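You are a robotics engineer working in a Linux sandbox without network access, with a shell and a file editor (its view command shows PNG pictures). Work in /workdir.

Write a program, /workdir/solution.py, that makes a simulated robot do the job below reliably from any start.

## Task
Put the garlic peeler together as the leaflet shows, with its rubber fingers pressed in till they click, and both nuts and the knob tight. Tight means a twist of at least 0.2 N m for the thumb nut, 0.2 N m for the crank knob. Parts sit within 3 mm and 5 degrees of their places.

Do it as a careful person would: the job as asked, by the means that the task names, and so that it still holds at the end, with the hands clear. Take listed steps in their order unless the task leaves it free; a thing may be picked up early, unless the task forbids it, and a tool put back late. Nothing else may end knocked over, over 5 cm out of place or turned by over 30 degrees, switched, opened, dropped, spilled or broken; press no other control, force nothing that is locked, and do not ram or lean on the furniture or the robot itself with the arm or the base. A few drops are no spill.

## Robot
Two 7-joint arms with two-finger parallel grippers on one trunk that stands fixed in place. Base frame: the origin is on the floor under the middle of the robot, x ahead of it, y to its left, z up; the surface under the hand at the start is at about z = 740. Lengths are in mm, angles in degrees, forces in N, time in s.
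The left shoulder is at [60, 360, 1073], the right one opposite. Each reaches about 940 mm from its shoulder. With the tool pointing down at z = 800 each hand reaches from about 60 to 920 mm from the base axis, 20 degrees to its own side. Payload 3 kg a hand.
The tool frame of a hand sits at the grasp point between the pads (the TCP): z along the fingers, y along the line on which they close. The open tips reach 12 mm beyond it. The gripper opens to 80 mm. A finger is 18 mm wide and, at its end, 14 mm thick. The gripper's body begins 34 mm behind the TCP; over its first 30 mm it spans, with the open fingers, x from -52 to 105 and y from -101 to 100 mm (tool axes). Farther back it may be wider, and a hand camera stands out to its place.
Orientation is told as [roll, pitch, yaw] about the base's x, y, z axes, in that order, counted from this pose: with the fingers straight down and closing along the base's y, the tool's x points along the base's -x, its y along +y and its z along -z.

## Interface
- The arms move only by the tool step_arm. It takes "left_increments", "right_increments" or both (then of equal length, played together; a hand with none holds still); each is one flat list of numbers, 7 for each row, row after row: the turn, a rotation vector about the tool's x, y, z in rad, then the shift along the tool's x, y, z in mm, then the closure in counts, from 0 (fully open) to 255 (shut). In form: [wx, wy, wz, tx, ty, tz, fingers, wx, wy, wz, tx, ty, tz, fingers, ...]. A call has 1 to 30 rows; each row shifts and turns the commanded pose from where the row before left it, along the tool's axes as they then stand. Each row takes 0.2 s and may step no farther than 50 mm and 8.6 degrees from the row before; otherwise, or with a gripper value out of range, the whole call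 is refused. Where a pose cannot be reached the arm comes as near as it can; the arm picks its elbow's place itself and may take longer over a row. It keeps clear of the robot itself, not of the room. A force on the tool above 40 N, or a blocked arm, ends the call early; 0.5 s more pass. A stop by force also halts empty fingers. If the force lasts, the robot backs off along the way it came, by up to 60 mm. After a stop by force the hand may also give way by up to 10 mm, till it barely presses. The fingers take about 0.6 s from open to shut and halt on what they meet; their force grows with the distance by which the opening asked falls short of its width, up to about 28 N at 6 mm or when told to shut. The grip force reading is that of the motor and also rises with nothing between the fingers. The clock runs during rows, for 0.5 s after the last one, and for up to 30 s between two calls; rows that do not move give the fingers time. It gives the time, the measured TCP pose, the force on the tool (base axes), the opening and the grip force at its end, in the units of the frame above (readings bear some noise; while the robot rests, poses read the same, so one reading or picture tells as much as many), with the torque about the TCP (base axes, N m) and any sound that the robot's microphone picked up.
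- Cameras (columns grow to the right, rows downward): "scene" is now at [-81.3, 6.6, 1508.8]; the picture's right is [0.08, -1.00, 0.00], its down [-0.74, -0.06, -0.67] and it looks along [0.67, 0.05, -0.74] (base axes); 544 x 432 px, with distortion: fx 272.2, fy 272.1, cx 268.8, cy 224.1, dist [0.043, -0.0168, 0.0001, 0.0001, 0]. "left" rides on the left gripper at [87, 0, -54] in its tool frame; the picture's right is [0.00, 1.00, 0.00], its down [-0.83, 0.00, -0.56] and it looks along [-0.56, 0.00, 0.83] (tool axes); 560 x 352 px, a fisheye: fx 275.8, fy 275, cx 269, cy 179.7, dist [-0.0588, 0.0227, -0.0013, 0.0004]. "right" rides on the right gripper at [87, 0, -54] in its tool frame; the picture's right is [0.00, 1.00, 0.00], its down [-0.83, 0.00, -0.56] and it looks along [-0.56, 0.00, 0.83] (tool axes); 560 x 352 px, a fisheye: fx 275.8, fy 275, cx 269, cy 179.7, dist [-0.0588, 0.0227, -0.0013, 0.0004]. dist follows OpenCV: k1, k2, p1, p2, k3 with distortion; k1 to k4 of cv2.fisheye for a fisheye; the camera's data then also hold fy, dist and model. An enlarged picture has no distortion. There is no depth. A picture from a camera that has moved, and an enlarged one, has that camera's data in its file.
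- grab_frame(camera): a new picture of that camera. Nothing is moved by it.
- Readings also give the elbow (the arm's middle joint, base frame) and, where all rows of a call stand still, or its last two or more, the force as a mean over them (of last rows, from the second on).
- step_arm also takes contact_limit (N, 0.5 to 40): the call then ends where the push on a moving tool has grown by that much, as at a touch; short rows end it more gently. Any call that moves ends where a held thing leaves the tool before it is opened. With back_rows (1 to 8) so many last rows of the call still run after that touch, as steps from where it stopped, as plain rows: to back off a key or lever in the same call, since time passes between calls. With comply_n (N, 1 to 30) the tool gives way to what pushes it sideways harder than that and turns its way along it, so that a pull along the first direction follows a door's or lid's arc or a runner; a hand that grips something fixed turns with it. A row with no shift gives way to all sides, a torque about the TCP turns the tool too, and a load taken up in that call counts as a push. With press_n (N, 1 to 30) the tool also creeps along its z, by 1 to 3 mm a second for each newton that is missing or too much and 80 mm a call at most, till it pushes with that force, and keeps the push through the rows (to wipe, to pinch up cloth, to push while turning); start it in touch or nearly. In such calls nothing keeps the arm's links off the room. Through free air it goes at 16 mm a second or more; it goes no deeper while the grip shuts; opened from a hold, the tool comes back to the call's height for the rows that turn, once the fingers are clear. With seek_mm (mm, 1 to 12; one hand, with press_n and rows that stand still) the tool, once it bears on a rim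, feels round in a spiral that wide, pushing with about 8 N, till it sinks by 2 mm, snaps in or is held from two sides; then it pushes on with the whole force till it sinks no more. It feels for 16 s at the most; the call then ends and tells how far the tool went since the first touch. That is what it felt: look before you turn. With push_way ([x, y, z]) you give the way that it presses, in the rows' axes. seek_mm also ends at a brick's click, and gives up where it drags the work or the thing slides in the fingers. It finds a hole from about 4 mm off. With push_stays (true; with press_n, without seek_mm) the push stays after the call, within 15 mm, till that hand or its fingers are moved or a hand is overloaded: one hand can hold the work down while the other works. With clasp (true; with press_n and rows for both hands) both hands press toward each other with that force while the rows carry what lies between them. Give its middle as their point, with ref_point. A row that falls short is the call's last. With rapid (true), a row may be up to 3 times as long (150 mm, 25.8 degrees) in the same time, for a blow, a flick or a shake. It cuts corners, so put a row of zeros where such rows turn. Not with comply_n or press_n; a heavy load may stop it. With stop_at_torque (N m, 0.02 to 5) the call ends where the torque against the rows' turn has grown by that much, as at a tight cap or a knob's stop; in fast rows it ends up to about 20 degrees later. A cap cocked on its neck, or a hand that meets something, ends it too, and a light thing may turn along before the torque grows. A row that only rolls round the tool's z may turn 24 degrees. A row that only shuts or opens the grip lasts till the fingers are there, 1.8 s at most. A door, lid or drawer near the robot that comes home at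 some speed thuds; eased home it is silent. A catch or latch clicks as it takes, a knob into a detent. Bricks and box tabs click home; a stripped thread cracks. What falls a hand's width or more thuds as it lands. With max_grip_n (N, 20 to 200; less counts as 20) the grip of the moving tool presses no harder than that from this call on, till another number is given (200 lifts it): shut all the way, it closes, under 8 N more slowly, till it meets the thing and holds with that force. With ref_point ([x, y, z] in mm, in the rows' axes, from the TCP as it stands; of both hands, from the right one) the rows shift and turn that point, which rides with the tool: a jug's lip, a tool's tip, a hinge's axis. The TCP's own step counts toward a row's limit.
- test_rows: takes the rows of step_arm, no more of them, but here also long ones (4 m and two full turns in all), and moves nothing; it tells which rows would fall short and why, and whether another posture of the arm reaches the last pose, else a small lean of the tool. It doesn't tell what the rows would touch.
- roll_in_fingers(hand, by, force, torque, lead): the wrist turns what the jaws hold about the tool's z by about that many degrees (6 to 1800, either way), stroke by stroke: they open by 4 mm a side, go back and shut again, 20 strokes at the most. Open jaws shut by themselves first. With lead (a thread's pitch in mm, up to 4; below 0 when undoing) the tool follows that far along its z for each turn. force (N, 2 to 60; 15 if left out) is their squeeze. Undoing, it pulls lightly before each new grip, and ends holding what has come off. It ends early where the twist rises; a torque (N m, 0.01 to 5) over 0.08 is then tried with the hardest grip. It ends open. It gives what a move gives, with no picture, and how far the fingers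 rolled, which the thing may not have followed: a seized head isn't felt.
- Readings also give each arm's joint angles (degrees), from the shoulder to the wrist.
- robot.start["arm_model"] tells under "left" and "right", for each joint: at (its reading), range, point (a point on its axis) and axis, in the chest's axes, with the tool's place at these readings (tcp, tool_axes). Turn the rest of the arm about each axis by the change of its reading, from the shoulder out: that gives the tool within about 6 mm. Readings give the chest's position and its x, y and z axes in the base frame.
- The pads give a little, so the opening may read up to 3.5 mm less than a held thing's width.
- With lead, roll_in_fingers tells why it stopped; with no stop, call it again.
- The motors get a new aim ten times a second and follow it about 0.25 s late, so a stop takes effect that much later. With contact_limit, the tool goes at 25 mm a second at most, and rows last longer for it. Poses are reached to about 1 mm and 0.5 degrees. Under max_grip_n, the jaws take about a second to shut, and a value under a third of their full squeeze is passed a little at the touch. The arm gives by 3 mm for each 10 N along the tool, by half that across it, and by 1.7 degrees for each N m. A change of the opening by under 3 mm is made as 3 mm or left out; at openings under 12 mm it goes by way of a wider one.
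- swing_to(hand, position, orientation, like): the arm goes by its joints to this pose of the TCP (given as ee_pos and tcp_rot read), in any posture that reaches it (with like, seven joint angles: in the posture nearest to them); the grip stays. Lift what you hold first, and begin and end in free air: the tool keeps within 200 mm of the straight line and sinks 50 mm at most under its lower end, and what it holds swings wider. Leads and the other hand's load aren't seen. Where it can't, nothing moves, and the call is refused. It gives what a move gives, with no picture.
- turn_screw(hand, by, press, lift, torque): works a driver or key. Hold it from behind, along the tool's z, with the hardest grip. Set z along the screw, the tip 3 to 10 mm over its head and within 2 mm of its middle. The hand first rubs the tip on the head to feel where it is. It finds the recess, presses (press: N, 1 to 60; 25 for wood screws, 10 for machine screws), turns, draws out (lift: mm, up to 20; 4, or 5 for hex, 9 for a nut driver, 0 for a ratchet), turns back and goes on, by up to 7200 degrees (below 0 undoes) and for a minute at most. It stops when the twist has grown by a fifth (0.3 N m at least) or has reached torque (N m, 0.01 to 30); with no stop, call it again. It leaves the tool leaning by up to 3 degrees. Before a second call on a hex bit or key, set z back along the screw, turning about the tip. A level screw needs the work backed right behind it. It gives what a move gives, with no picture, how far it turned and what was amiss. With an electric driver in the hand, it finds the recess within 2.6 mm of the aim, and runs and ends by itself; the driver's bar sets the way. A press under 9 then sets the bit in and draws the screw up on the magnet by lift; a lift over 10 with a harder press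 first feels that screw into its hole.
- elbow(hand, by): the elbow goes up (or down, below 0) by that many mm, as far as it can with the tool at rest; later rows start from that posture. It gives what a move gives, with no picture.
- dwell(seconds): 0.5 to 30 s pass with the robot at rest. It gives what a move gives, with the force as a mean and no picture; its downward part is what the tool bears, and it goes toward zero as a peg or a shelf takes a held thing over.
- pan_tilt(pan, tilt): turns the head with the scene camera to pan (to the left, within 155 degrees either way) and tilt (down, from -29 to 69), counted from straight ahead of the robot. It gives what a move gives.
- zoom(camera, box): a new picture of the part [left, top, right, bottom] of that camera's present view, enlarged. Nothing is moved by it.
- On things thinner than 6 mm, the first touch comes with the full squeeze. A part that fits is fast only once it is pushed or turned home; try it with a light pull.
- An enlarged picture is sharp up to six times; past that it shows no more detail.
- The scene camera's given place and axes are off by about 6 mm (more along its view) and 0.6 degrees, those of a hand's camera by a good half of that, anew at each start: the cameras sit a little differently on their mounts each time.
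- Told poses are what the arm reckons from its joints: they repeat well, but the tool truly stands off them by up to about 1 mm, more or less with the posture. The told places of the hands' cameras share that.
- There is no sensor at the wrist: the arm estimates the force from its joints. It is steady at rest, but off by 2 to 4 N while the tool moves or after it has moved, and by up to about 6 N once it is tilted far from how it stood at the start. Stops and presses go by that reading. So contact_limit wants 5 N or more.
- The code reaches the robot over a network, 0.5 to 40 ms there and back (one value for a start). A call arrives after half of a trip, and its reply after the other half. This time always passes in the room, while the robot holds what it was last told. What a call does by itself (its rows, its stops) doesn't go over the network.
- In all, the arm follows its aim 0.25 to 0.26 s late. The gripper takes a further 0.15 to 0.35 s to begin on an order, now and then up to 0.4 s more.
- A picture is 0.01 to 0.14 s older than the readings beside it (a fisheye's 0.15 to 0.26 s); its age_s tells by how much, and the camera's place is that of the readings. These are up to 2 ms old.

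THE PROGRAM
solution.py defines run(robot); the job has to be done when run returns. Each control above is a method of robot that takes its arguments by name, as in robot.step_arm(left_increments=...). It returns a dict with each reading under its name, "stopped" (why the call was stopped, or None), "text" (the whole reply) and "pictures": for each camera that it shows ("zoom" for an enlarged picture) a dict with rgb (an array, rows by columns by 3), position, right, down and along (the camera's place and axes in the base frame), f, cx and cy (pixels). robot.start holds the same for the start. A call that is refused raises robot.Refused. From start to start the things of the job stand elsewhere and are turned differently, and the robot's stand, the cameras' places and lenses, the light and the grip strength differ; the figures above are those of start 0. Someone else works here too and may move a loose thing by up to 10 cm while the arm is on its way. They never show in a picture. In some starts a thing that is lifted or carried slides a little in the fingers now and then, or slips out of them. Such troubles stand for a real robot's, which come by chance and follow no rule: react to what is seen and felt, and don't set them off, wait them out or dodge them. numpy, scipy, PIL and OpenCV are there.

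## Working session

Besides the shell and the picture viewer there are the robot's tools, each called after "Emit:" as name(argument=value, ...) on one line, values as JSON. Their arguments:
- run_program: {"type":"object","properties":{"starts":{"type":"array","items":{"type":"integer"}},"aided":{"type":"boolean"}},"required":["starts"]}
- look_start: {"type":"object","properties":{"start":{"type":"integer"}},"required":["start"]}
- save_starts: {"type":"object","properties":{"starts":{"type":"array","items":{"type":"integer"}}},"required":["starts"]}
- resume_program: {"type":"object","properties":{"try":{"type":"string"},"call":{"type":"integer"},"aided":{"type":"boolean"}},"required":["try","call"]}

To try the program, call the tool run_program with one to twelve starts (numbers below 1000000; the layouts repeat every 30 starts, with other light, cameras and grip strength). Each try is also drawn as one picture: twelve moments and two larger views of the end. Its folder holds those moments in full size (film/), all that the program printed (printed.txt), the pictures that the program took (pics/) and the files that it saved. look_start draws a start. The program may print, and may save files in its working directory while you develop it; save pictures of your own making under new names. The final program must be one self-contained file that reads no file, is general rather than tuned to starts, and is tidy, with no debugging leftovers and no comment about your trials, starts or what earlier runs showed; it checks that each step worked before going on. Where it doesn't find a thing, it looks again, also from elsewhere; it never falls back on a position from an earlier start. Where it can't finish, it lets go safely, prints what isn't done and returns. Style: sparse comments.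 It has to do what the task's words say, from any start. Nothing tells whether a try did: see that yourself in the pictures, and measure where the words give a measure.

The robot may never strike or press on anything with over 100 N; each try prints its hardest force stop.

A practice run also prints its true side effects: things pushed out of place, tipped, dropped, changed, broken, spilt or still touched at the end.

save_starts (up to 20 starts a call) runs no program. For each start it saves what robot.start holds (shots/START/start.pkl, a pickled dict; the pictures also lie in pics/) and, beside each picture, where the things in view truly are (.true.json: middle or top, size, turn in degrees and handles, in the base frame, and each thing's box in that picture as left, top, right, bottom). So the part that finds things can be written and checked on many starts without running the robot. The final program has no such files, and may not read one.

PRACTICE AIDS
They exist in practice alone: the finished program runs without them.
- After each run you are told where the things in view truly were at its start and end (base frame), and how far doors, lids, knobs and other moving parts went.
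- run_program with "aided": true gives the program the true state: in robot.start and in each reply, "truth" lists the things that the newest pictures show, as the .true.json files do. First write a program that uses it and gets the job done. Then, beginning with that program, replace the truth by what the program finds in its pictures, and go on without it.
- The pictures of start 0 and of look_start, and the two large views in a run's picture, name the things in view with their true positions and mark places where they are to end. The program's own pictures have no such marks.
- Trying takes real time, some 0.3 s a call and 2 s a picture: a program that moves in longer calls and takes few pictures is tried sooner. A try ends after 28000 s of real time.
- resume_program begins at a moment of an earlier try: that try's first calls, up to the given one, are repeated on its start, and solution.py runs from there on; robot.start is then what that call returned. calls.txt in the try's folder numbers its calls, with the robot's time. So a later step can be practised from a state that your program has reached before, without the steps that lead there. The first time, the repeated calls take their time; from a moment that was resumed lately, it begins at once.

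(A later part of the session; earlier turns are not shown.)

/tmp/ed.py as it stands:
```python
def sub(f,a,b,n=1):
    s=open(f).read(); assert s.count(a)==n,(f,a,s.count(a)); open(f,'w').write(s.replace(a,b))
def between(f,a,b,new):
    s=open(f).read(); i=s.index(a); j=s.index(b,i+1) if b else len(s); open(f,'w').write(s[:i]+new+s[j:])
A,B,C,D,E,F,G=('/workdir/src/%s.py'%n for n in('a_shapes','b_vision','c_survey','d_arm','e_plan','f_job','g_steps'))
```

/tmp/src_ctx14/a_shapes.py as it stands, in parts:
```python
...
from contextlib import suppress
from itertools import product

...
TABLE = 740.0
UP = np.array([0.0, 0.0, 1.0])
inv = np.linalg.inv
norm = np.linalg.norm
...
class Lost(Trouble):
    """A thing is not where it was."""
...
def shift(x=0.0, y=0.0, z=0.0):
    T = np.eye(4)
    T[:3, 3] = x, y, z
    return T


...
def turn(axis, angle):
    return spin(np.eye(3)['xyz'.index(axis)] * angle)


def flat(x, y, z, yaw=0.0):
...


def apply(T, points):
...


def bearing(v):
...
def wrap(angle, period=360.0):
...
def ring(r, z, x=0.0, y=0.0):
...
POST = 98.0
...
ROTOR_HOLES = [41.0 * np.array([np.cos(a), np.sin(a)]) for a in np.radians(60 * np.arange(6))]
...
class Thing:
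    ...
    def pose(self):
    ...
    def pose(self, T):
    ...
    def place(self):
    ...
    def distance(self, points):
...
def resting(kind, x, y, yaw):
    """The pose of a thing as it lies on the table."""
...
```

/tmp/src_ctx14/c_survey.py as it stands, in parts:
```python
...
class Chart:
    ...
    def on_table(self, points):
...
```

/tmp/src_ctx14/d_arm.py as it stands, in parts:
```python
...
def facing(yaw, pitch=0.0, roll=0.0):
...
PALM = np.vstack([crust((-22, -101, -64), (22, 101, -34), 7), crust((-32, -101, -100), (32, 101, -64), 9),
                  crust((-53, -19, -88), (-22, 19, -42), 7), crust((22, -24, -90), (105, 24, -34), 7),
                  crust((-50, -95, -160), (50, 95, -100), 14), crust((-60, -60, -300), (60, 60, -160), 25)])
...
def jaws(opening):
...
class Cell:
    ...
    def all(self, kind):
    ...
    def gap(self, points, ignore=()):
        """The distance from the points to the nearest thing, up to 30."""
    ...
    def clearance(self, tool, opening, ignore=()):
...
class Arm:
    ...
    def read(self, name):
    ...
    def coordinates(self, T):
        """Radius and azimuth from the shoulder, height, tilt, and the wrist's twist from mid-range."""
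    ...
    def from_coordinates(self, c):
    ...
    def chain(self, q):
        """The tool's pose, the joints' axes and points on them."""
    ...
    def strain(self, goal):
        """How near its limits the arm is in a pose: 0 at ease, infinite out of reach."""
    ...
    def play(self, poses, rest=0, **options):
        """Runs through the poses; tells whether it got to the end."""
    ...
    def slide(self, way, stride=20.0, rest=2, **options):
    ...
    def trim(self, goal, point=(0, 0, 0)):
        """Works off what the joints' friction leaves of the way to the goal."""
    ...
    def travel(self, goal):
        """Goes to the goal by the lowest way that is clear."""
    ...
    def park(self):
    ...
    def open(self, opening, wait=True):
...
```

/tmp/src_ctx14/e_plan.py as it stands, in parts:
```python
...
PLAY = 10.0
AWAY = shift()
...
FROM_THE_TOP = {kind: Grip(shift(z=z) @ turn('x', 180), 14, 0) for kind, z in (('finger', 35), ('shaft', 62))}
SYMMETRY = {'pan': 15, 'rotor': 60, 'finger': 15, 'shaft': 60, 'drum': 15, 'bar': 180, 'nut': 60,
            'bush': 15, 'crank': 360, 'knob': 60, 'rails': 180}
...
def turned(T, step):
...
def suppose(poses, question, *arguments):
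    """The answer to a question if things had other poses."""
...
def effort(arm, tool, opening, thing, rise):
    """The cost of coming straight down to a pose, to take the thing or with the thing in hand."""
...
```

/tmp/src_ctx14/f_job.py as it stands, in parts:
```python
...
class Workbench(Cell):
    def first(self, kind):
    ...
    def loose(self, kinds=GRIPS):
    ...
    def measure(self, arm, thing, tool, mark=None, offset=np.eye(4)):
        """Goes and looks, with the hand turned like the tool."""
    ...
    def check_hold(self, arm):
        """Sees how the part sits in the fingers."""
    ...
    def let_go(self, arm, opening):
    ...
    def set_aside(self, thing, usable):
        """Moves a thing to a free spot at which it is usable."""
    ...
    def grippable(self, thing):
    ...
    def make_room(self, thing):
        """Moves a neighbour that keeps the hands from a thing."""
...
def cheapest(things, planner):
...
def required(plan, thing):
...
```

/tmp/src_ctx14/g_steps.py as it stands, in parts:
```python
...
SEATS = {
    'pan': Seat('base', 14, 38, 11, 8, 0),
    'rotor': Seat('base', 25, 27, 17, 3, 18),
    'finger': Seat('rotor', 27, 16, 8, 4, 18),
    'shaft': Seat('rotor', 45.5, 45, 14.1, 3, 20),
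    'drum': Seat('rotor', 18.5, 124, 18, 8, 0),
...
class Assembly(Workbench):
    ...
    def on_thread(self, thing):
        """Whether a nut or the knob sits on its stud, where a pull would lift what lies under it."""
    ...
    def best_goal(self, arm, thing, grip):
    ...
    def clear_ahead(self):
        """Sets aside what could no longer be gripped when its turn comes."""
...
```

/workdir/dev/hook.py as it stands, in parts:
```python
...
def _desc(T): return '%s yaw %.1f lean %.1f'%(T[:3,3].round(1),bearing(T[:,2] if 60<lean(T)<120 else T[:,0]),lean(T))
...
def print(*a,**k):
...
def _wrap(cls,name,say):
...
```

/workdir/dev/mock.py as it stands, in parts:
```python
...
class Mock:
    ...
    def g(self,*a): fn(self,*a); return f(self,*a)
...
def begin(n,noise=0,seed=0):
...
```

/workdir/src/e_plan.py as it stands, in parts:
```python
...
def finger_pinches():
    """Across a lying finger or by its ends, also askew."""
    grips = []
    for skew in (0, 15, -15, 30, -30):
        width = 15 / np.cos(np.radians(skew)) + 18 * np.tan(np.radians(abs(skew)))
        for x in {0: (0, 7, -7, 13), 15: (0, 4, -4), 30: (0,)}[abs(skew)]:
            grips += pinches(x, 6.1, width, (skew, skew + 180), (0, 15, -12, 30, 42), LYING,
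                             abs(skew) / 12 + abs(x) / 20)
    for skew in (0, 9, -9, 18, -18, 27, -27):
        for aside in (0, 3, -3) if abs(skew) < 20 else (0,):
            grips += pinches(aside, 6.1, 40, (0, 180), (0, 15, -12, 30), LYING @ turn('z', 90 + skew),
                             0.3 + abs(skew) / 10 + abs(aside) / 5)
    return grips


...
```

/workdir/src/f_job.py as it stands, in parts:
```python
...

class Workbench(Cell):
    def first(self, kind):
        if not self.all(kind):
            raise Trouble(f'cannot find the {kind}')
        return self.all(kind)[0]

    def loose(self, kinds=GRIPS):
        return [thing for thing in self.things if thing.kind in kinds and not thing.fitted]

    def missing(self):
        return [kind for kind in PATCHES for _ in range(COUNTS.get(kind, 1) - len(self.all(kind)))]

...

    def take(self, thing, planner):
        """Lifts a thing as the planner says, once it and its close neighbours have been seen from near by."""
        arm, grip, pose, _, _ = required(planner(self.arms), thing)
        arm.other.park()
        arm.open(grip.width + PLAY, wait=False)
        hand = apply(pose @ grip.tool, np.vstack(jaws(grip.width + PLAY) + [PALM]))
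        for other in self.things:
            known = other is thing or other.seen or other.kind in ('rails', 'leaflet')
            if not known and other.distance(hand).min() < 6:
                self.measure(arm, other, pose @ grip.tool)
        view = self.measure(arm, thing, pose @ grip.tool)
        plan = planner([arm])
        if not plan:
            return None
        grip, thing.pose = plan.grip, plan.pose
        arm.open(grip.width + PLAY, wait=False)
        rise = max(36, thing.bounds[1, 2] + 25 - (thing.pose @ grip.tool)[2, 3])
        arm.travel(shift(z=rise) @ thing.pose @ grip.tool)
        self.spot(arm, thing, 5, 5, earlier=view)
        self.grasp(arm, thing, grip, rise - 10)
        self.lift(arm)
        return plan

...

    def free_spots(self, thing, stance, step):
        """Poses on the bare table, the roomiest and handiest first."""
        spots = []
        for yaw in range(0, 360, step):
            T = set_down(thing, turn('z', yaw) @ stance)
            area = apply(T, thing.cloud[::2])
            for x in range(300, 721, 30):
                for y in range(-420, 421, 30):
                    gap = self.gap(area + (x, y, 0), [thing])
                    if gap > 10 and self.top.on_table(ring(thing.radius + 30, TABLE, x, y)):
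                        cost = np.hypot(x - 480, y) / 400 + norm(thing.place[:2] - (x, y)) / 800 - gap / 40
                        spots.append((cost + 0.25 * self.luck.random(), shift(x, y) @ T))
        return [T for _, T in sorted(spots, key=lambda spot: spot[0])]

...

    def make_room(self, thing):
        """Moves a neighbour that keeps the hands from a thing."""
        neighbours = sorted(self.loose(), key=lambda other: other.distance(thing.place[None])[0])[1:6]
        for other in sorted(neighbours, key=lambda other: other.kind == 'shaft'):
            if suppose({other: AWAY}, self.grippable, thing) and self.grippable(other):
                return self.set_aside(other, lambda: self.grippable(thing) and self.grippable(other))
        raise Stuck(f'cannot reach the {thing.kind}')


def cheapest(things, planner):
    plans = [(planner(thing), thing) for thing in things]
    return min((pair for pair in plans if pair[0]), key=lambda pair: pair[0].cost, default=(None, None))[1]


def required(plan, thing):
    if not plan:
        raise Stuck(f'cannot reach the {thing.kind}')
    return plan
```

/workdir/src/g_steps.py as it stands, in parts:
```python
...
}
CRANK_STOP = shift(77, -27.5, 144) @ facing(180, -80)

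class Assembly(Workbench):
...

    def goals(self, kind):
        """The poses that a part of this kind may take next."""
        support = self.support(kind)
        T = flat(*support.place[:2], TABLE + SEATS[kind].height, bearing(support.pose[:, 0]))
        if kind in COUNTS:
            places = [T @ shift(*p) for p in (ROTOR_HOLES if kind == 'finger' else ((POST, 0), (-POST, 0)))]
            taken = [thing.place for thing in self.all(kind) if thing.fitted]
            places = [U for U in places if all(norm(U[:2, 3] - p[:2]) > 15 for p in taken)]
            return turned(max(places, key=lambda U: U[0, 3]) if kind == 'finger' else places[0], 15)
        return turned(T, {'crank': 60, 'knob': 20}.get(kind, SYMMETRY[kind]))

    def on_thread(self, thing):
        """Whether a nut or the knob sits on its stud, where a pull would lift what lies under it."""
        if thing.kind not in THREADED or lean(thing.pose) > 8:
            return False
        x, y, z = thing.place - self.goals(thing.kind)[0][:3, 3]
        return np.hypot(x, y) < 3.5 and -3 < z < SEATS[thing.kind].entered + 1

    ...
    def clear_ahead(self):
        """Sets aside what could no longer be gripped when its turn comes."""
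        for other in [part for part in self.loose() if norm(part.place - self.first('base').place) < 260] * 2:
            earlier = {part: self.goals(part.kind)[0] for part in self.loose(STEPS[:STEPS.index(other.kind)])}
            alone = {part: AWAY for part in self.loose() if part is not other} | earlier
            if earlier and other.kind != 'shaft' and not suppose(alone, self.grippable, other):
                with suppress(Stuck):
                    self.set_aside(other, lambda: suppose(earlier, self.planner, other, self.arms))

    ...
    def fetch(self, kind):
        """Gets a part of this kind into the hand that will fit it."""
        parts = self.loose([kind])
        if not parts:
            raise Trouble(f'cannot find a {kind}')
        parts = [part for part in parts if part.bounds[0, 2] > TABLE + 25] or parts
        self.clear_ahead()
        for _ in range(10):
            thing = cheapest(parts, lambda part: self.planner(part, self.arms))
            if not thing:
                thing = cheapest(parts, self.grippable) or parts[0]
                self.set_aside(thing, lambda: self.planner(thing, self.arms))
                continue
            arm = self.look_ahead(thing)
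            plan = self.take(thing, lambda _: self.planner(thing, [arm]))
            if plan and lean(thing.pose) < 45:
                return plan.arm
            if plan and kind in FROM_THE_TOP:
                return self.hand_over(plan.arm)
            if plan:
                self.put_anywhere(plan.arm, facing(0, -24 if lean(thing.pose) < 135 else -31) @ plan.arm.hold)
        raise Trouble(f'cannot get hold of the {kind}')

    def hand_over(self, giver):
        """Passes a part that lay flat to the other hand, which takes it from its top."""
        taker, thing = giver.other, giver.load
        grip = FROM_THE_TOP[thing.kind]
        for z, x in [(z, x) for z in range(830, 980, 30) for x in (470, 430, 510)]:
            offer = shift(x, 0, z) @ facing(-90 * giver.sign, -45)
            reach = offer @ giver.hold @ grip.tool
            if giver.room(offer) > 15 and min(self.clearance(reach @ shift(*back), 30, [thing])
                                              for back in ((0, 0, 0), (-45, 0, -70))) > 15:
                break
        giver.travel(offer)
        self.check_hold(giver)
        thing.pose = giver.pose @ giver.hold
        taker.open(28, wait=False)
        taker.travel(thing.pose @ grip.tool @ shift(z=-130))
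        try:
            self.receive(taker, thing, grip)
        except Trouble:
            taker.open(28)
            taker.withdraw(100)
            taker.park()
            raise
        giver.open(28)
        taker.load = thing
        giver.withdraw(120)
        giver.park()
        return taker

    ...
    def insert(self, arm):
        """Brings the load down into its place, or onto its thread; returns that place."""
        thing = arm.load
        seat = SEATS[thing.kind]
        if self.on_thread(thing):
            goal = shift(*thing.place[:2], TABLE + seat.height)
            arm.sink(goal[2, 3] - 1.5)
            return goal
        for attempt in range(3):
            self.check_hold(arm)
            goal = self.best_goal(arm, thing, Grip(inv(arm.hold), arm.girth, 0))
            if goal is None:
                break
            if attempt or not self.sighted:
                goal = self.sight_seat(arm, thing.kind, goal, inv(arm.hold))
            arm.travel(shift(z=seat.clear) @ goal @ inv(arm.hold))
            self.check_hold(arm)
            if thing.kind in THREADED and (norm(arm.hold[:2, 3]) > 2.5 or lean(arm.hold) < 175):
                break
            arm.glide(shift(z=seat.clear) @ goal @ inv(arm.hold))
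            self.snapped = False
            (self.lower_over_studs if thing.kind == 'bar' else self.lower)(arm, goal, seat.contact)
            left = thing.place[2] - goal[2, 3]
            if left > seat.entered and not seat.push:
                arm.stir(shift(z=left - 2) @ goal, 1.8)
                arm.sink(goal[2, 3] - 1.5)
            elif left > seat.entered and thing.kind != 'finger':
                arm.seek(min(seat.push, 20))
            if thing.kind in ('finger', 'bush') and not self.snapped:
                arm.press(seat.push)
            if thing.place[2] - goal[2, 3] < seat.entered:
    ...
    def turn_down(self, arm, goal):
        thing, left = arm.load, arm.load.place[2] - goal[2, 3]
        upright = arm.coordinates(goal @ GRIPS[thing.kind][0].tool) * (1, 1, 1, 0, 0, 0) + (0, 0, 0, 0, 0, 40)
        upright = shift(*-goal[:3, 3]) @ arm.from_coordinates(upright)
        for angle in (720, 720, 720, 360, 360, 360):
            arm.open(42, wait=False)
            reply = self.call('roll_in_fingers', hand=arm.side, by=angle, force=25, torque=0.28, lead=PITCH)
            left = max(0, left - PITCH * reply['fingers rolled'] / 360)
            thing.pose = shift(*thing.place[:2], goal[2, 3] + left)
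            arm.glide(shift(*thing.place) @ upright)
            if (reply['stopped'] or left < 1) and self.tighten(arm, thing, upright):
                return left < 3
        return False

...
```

```bash
cd /workdir; head -18 src/a_shapes.py; python - <<'E'
exec(open('/tmp/ed.py').read())
sub(A,'from itertools import product','from itertools import combinations, product')
sub(E,"for aside in (0, 3, -3) if abs(skew) < 20 else (0,):","for aside in {0: (0, 3, -3, 5, -5), 9: (0, 3, -3), 18: (0, 3, -3), 27: (0,)}[abs(skew)]:")
# looking at neighbours, making room, pushing
sub(F,"""        hand = apply(pose @ grip.tool, np.vstack(jaws(grip.width + PLAY) + [PALM]))
        for other in self.things:
            known = other is thing or other.seen or other.kind in ('rails', 'leaflet')
            if not known and other.distance(hand).min() < 6:
                self.measure(arm, other, pose @ grip.tool)
""","""        hand = apply(pose @ grip.tool, np.vstack(jaws(grip.width + PLAY) + [PALM]))
        self.measure_near(arm, hand, 6, pose @ grip.tool, thing)
""")
sub(F,"""    def take(self, thing, planner):
""","""    def measure_near(self, arm, points, distance, tool, but=None):
        for thing in self.things:
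            known = thing is but or thing.seen or thing.kind in ('rails', 'leaflet')
            if not known and thing.distance(points).min() < distance:
                self.measure(arm, thing, tool)

    def take(self, thing, planner):
""")
between(F,"    def make_room(self, thing):","def cheapest(",'''    def make_room(self, thing):
        """Moves a neighbour that keeps the hands from a thing, or else pushes the thing into the open."""
        arm = self.arms[int(thing.place[1] < 0)]
        arm.other.park()
        self.measure_near(arm, apply(thing.pose, thing.cloud), 15, facing(0))
        if self.grippable(thing):
            return
        neighbours = sorted(self.loose(), key=lambda other: other.distance(thing.place[None])[0])[1:6]
        neighbours.sort(key=lambda other: other.kind == 'shaft')
        for other, *rest in chain(combinations(neighbours, 1), combinations(neighbours, 2)):
            away = dict.fromkeys(rest, AWAY)
            if suppose(away | {other: AWAY}, self.grippable, thing) and self.grippable(other):
                return self.set_aside(other, lambda: suppose(away, self.grippable, thing) and self.grippable(other))
        self.shove(thing)

    def strokes(self, thing):
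        """Ways to push a thing along the table: the arm, where its shut jaws start, and how they move."""
        cloud, ignore = apply(thing.pose, thing.cloud), [thing] + thing.riders
        middle = np.append(thing.bounds.mean(0)[:2], max(thing.bounds[0, 2] + 1, TABLE) + 14)
        least = min(self.gap(cloud, ignore), 0) - 1.5
        ways = [turn('z', heading)[:3, 0] * length for heading in range(0, 360, 10) for length in (25, 45, 70)]
        for way in sorted(ways, key=lambda way: norm(way) / 6 - self.gap(cloud + way, ignore)):
            blocked = any(self.gap(cloud + way * k / 8, ignore) < least for k in range(1, 9))
            if blocked or not self.top.on_table(ring(thing.radius + 15, TABLE, *(middle + way)[:2])):
                continue
            frame = flat(*middle, bearing(way))
            behind = apply(inv(frame), cloud)[:, 0].min() - 4
            move = way * (1 + 4 / norm(way))
            for aside, yaw, arm in product((0, 4, -4, 8, -8), (90, 270, 0, 180), self.arms):
                start = frame @ shift(behind - (14 if yaw % 180 else 9), aside) @ facing(yaw)
                if effort(arm, start, 0, None, 60) < 3 and all(
                        self.clearance(shift(*move * k / 8) @ start, 0, ignore) > 1.5 for k in range(9)):
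                    if suppose({thing: shift(*way) @ thing.pose}, self.grippable, thing):
                        yield arm, start, move
                    break

    def shove(self, thing):
        low = thing.bounds[0, 2] < TABLE + 15
        arm, start, move = required(low and self.shoves < 8 and next(self.strokes(thing), None), thing)
        self.shoves += 1
        arm.other.park()
        arm.counts = 255
        arm.travel(shift(z=45) @ start)
        arm.trim(shift(z=45) @ start)
        if arm.slide((0, 0, start[2, 3] - arm.pose[2, 3]), 5, contact_limit=9):
            arm.slide(move, 4, contact_limit=12)
            arm.slide(-4 * move / norm(move), 4, 0)
        arm.slide((0, 0, 50), 10, 3)
        arm.shunned.append((start, 5, 7))
        raise Lost(thing, 'had to be pushed into the open')


''')
sub(A,'from itertools import combinations, product','from itertools import chain, combinations, product')
sub(F,"""class Workbench(Cell):
""","""class Workbench(Cell):
    shoves = 0

""")
sub(F,"""    def free_spots(self, thing, stance, step):
        \"\"\"Poses on the bare table, the roomiest and handiest first.\"\"\"
        spots = []
""","""    def handy_x(self):
        \"\"\"How far ahead the hands work at ease, well in from the edge over which a dropped part could roll.\"\"\"
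        return next((x for x in range(470, 570, 10) if self.top.on_table(ring(130, TABLE, x))), 570)

    def free_spots(self, thing, stance, step):
        \"\"\"Poses on the bare table, the roomiest and handiest first.\"\"\"
        spots, handy = [], self.handy_x()
""")
sub(F,"""                        cost = np.hypot(x - 480, y) / 400 + norm(thing.place[:2] - (x, y)) / 800 - gap / 40
""","""                        cost = np.hypot(x - handy, y) / 400 + norm(thing.place[:2] - (x, y)) / 800 - gap / 40
                        cost -= 0.6 * self.top.on_table(ring(110, TABLE, x, y))
""")
sub(G,"""        for z, x in [(z, x) for z in range(830, 980, 30) for x in (470, 430, 510)]:
            offer = shift(x, 0, z) @ facing(-90 * giver.sign, -45)
""","""        for z, x in product(range(830, 980, 30), (0, -35, 40)):
            offer = shift(self.handy_x() + x, 0, z) @ facing(-90 * giver.sign, -45)
""")
# clear ahead with a margin
sub(G,"""            if earlier and other.kind != 'shaft' and not suppose(alone, self.grippable, other):
""","""            later = suppose(alone, self.grippable, other)
            if earlier and other.kind != 'shaft' and not (later and later.cost < 1.8):
""")
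# holes out of reach
between(G,"    def goals(self, kind):","    def on_thread(",'''    def seat(self, kind):
        support = self.support(kind)
        return flat(*support.place[:2], TABLE + SEATS[kind].height, bearing(support.pose[:, 0]))

    def vacancies(self, kind):
        spots = ROTOR_HOLES if kind == 'finger' else ((POST, 0), (-POST, 0))
        taken = [thing.place for thing in self.all(kind) if thing.fitted]
        places = [self.seat(kind) @ shift(*spot) for spot in spots]
        return [T for T in places if all(norm(T[:2, 3] - place[:2]) > 15 for place in taken)]

    def stretch(self, hole):
        """The strain with which the nearer arm holds a finger in a hole."""
        arm = self.arms[int(hole[1, 3] < 0)]
        return arm.strain(arm.from_coordinates(arm.coordinates(hole @ FROM_THE_TOP['finger'].tool) * UNTWISTED))

    def goals(self, kind):
        """The poses that a part of this kind may take next."""
        if kind == 'finger':
            return turned(max(self.vacancies(kind), key=lambda T: (self.stretch(T) < AT_REACH, T[0, 3])), 15)
        if kind == 'nut':
            return turned(self.vacancies(kind)[0], 15)
        return turned(self.seat(kind), {'crank': 60, 'knob': 20}.get(kind, SYMMETRY[kind]))

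    def sweeps(self, arms):
        """The easiest way to lead a fitted finger a sixth of a turn round, so that a free hole comes nearer."""
        rotor, ways = self.first('rotor'), []
        fingers = [thing for thing in self.all('finger') if thing.fitted]
        for angle in (60, -60):
            turns = [rotor.pose @ turn('z', angle * k / 15) @ inv(rotor.pose) for k in range(16)]
            after = min(3, *(self.stretch(turns[-1] @ hole) for hole in self.vacancies('finger')))
            for arm, finger, yaw in product(arms, fingers, (0, 180, 20, -20, 160, 200)):
                heading = bearing(finger.place - rotor.place) + angle / 2 + yaw
                path = [shift(*apply(T, finger.place + 35 * UP)) @ facing(heading) for T in turns]
                cost = after + effort(arm, path[0], 24, finger, 60) + arm.strain(path[-1]) + abs(wrap(yaw, 180)) / 40
                if cost < np.inf and all(self.clearance(T, 24, fingers) > 2 for T in path[::3]):
                    ways.append((cost, arm, path))
        return required(min(ways, key=lambda way: way[0], default=None), rotor)[1:]

    def turn_rotor(self):
        rotor = self.first('rotor')
        arm, path = self.sweeps(self.arms)
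        arm.other.park()
        arm.open(24, wait=False)
        self.measure(arm, rotor, path[0])
        arm, path = self.sweeps([arm])
        arm.travel(shift(z=30) @ path[0])
        arm.trim(shift(z=30) @ path[0])
        if arm.slide((0, 0, path[0][2, 3] - arm.pose[2, 3]), 4, contact_limit=9):
            arm.play(path[1:], 3, contact_limit=15)
        angle = wrap(bearing(arm.pose[:3, 3] - rotor.place) - bearing(path[0][:3, 3] - rotor.place))
        self.let_go(arm, 24)
        rotor.move(rotor.pose @ turn('z', angle))
        self.measure(arm, rotor, path[-1])

''')
sub(G,"""CRANK_STOP =""","""AT_REACH = 0.7
UNTWISTED = np.array([1, 1, 1, 0, 0, 0])
CRANK_STOP =""")
sub(G,"GRIPS[thing.kind][0].tool) * (1, 1, 1, 0, 0, 0) + (0, 0, 0, 0, 0, 40)","GRIPS[thing.kind][0].tool) * UNTWISTED + (0, 0, 0, 0, 0, 40)")
sub(G,"""        self.clear_ahead()
        for _ in range(10):
""","""        self.clear_ahead()
        for _ in range(3):
            if kind == 'finger' and self.stretch(self.goals(kind)[0]) >= AT_REACH:
                self.turn_rotor()
        for _ in range(10):
""")
E
grep -n "^def wrap" -A3 src/a_shapes.py;  grep -n "^def ring" -A4 src/a_shapes.py; grep -n "^def bearing" -A3 src/a_shapes.py; grep -n "chain" src/*.py | head
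(timeout 250 python dev/mock.py 27 > /tmp/m1.txt 2>&1 &) ; timeout 250 python dev/mock.py 24; sleep 20; cat /tmp/m1.txt
```

```text
"""Puts the garlic peeler together in the order of its leaflet.

Lengths are in mm and angles in degrees; poses are 4 x 4 matrices in the base frame.
"""
from collections import defaultdict, namedtuple
from contextlib import suppress
from itertools import product

import cv2
import numpy as np
from scipy.optimize import least_squares
from scipy.spatial import ConvexHull

TABLE = 740.0
UP = np.array([0.0, 0.0, 1.0])
inv = np.linalg.inv
norm = np.linalg.norm

70:def wrap(angle, period=360.0):
71-    return (angle + period / 2) % period - period / 2
72-
73-
82:def ring(r, z, x=0.0, y=0.0):
83-    a = np.linspace(0, 2 * np.pi, 12 * int(np.clip(2 + r / 5, 2, 8)), endpoint=False)
84-    return np.column_stack([x + r * np.cos(a), y + r * np.sin(a), np.full(len(a), z)])
85-
86-
66:def bearing(v):
67-    return np.degrees(np.arctan2(v[1], v[0]))
68-
69-
src/a_shapes.py:7:from itertools import chain, combinations, product
src/d_arm.py:124:    def chain(self, q):
src/d_arm.py:145:            T, axes, pivots = self.chain(q)
src/f_job.py:364:        for other, *rest in chain(combinations(neighbours, 1), combinations(neighbours, 2)):
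24 45s calls 464 zooms 126 t 974 ba:l PUT pa:l ro:l fi:r fi:r fi:r fi:r fi:l PUT fi:r fi:l PUT fi:r sh:l dr:r ba:l nu:l nu:l bu:l cr:l PUT cr:l kn:l
```

```bash
cd /workdir; timeout 250 python dev/mock.py 26; cat /tmp/m1.txt
```

```text
26 58s calls 494 zooms 128 t 1062 pa:l ro:l fi:r fi:l PUT fi:r fi:r PUT fi:r fi:l PUT fi:r fi:r PUT fi:l fi:l PUT fi:r sh:l dr:r ba:r nu:l nu:r bu:l cr:l kn:l
27 68s calls 531 zooms 132 t 1178 pa:l ro:l fi:r fi:r PUT fi:r fi:r PUT fi:r fi:r PUT fi:l fi:l PUT fi:r fi:l PUT fi:l sh:l dr:r ba:l nu:l nu:r bu:l cr:l kn:r PUT kn:l
     HIT left -3 at [722.  28. 802.] in turn_rotor<fetch
```

```bash
cd /workdir; cat > /tmp/t28.py <<'E'
exec(open('/workdir/dev/mock.py').read().split("def run1")[0])
n=int(sys.argv[1]); m,job=begin(n); rng=np.random.default_rng(int(sys.argv[2]))
fs=job.all('finger'); f=fs[0]
for o in fs[1:]: job.things.remove(o)
for k in('pan','rotor'): t=job.first(k); t.pose=job.goals(k)[0]; t.fitted=True
for t in job.things: t.seen=True
for trial in range(int(sys.argv[3])):
    ob=job.first(rng.choice(['block','block','base','rails'])); th=f if rng.random()<.7 else job.first('nut'); old=th.pose
    for _ in range(3000):
        th.pose=resting(th.kind,*(ob.place[:2]+rng.uniform(-140,140,2)),bearing(ob.pose[:,0])+rng.choice([0,180])+rng.normal(0,15))
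        c=apply(th.pose,th.cloud)
        if -0.5<job.gap(c,[th])<1.5 and ob.distance(c).min()<2 and job.top.on_table(c): break
    t0=time.time(); g=job.grippable(th); r=''
    if not g:
        m.notes=[]; m.log=[]
        try: job.make_room(th); r='room made '+' '.join(m.log)
        except Trouble as e: r=str(e)
        s=next(job.strokes(th),None)
        if s: r+=' | %s start %s move %s'%(s[0].side,(inv(ob.pose)@s[1])[:2,3].round(),(inv(ob.pose)[:3,:3]@s[2])[:2].round())
        r+=str([x for x in m.notes if 'slide<shove' not in x]); job.shoves=0
    U=inv(ob.pose)@th.pose
    print(th.kind,ob.kind,apply(U,th.shape.centre)[:2].round(),round(bearing(U[:,2])),g and round(g.cost,1),r,'%.0fs'%(time.time()-t0),flush=True); th.pose=old
E
(timeout 170 python /tmp/t28.py 28 1 25 > /tmp/o1.txt 2>&1 &) ; timeout 170 python /tmp/t28.py 26 2 25; cat /tmp/o1.txt
```

```text
finger rails [-58. -37.] -26 3.1  1s
finger block [-107.  -46.] -134 0.5  0s
finger rails [-64.  35.] 157 3.1  1s
finger rails [-82. -37.] 4 2.4  1s
finger block [-111.  -26.] 15 0.3  0s
nut block [-49.  54.] 90 1.0  0s
finger rails [-82. -37.] 4 2.4  1s
finger block [-81.  55.] 143 1.3  0s
finger base [-14. -80.] 155 None cannot reach the finger[] 12s
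finger base [137.  53.] -18 1.8  0s
finger block [112.  36.] -157 0.6  0s
finger base [-99.  82.] 38 2.8  1s
nut rails [-52.  41.] -85 0.8  0s
finger base [123. -74.] 176 1.8  0s
finger base [-83. -80.] -36 None cannot reach the finger[] 7s
nut base [-107.  -28.] 0 None cannot reach the nut[] 17s
nut block [ 55. -54.] 90 3.7  0s
finger rails [-34.  28.] -179 None room made ba:r PUT | left start [-72.  40.] move [29. -3.][] 7s
nut base [-45. -72.] 0 None cannot reach the nut[] 16s
nut block [-30. -54.] 90 None room made fi:l PUT | left start [  3. -57.] move [-73. -13.][] 8s
nut block [-97.  51.] 90 1.1  0s
finger rails [ -3. -16.] 173 2.7  1s
nut block [102. -48.] 90 0.8  0s
nut base [ 94. -77.] 0 None cannot reach the nut[] 23s
finger block [111. -23.] 16 0.9  0s
nut block [103. -46.] 64 None room made sh:l PUT[] 13s
nut block [ -4. -54.] 64 2.7  0s
finger block [ 38. -53.] 14 7.3  1s
finger block [-67. -50.] 172 3.0  1s
finger block [-59.  52.] 161 3.7  1s
finger rails [50. 36.] 178 1.0  0s
nut block [-58. -54.] 64 3.3  0s
nut base [ 65. -74.] 0 None cannot reach the nut[] 31s
nut rails [-62.  43.] -92 0.5  0s
```

```bash
cd /workdir; python - <<'E'
exec(open('/tmp/ed.py').read())
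sub(F,"for length in (25, 45, 70)]","for length in (25, 45, 80, 130)]")
sub(F,"any(self.gap(cloud + way * k / 8, ignore) < least for k in range(1, 9))","any(self.gap(cloud + way * k / 12, ignore) < least for k in range(1, 13))")
E
for s in 22 25; do grep grab_frame runs/045_start$s/calls.txt | tr '\n' ';'; echo; done; a=$(grep grab_frame runs/045_start25/calls.txt | sed -n 2p | cut -d' ' -f1); b=$(grep grab_frame runs/045_start25/calls.txt | sed -n 3p | cut -d' ' -f1); c=$(grep grab_frame runs/045_start22/calls.txt | sed -n 2p | cut -d' ' -f1); python dev/mo.py 045_start25 $((a-70))-$((a+70)),$((b-65))-$b v/a.png;  python dev/mo.py 045_start22 $((c-70))-$((c+30)) v/b.png
```

```text
5 11.8 s grab_frame;455 898.8 s grab_frame;
5 11.6 s grab_frame;532 1019.1 s grab_frame;617 1177.8 s grab_frame;
27 194 194
15 165 165
```

View /workdir/v/a.png

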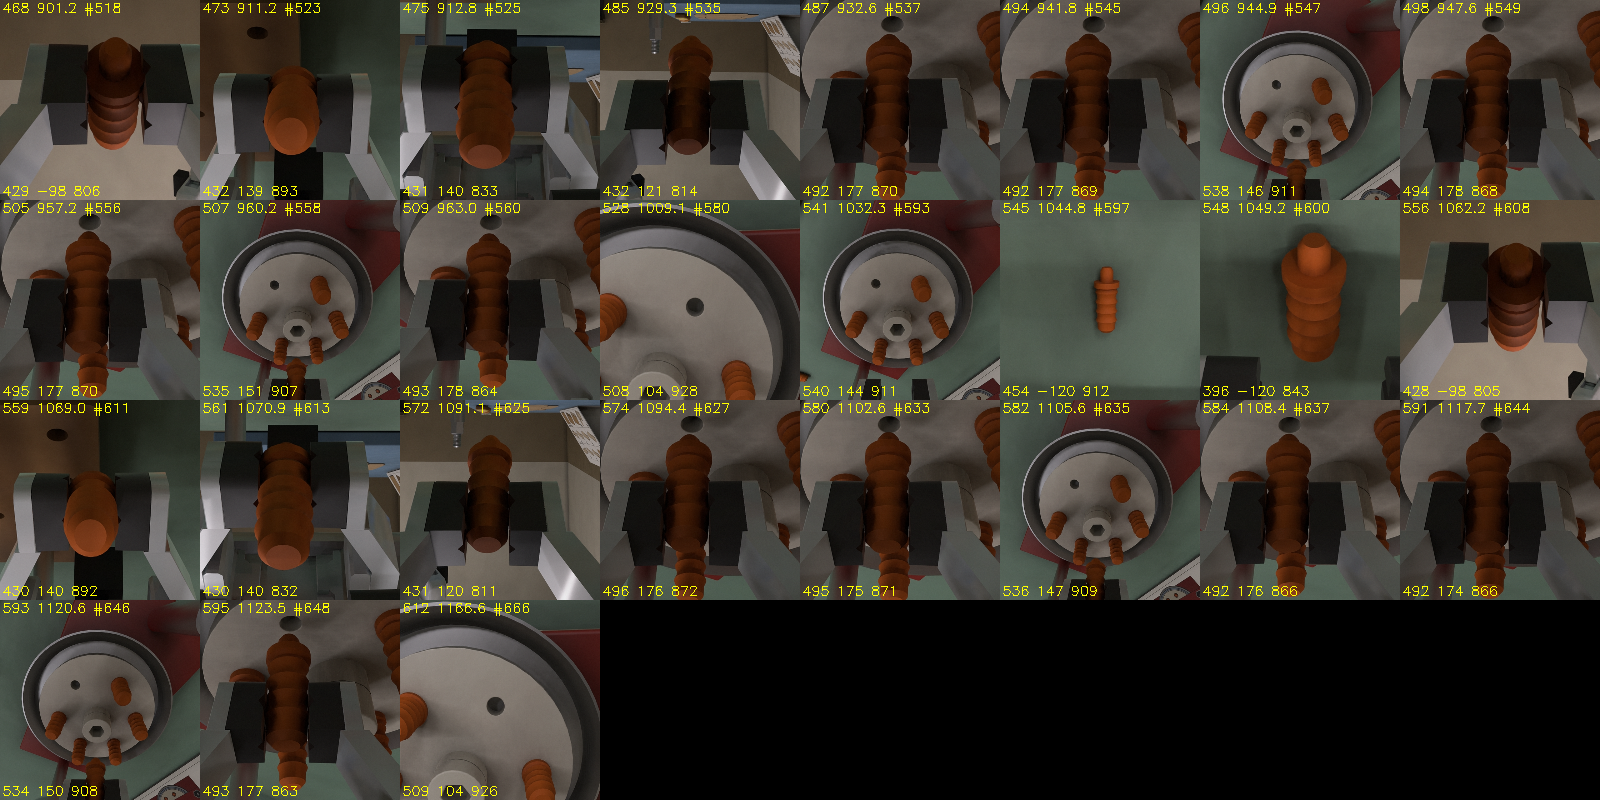

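View /workdir/v/b.png

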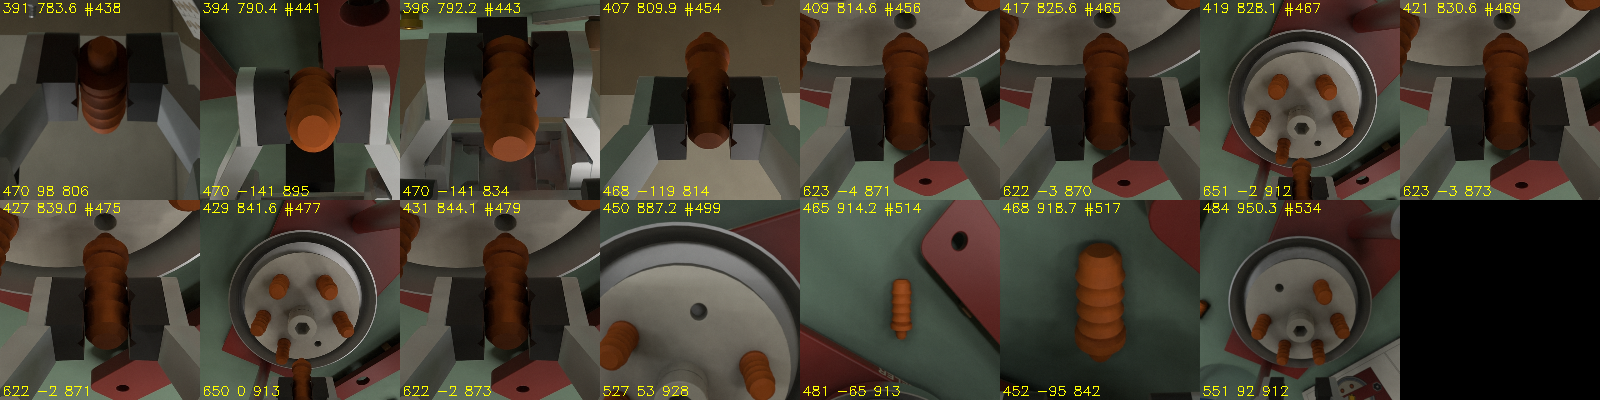

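```bash
cd /workdir; python - <<'E'
exec(open('/tmp/ed.py').read())
sub(G,"""        for attempt in range(3):
            self.check_hold(arm)
            goal = self.best_goal(""","""        for attempt, offset in enumerate(FINGER_AIMS if thing.kind == 'finger' else FINGER_AIMS[:1] * 3):
            self.check_hold(arm)
            goal = self.best_goal(""")
sub(G,"""            (self.lower_over_studs if thing.kind == 'bar' else self.lower)(arm, goal, seat.contact)
""","""            aim = shift(*arm.pose[:3, :2] @ offset) @ goal
            (self.lower_over_studs if thing.kind == 'bar' else self.lower)(arm, aim, seat.contact)
""")
sub(G,"AT_REACH = 0.7\n","AT_REACH = 0.7\nFINGER_AIMS = [(0, 0), (1.3, 0), (-1.3, 0), (0, 1.3), (0, -1.3)]\n")
E
cat > dev/x_log.py <<'E'

_wrap(Assembly,'turn_rotor',lambda s,r:'turned rotor %s stretch %s'%(_desc(s.first('rotor').pose),[round(s.stretch(h),2) for h in s.vacancies('finger')]))
_wrap(Workbench,'make_room',lambda s,r,t:'made room for %s %s'%(t.kind,t.place.round()))
_wrap(Workbench,'set_aside',lambda s,r,t,u:'set aside %s %s'%(t.kind,t.place.round()))
_wrap(Assembly,'hand_over',lambda s,r,g:'handed over at x %d'%s.handy_x())
E
python dev/mk.py 16 dev/x_log.py; timeout 100 python dev/mock.py 25; cat > /tmp/bg.sh <<'E'
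cd /workdir
for s in "$@"; do timeout 400 nice python dev/mock.py $s:3:1; done
for s in "$@"; do timeout 400 nice python dev/mock.py $s:3:2; done
E
(nohup bash /tmp/bg.sh 20 21 22 23 24 25 26 27 28 29 0 1 2 3 4 > /tmp/bg1.txt 2>&1 &); (nohup bash /tmp/bg.sh 5 6 7 8 9 10 11 12 13 14 15 16 17 18 19 > /tmp/bg2.txt 2>&1 &)
```

```text
25 67s calls 505 zooms 141 t 1125 ba:r PUT kn:l PUT pa:l ro:r fi:l fi:r fi:r fi:r PUT fi:l fi:l PUT fi:r fi:l PUT fi:r sh:l dr:r ba:r nu:r nu:l bu:r cr:l kn:r
```

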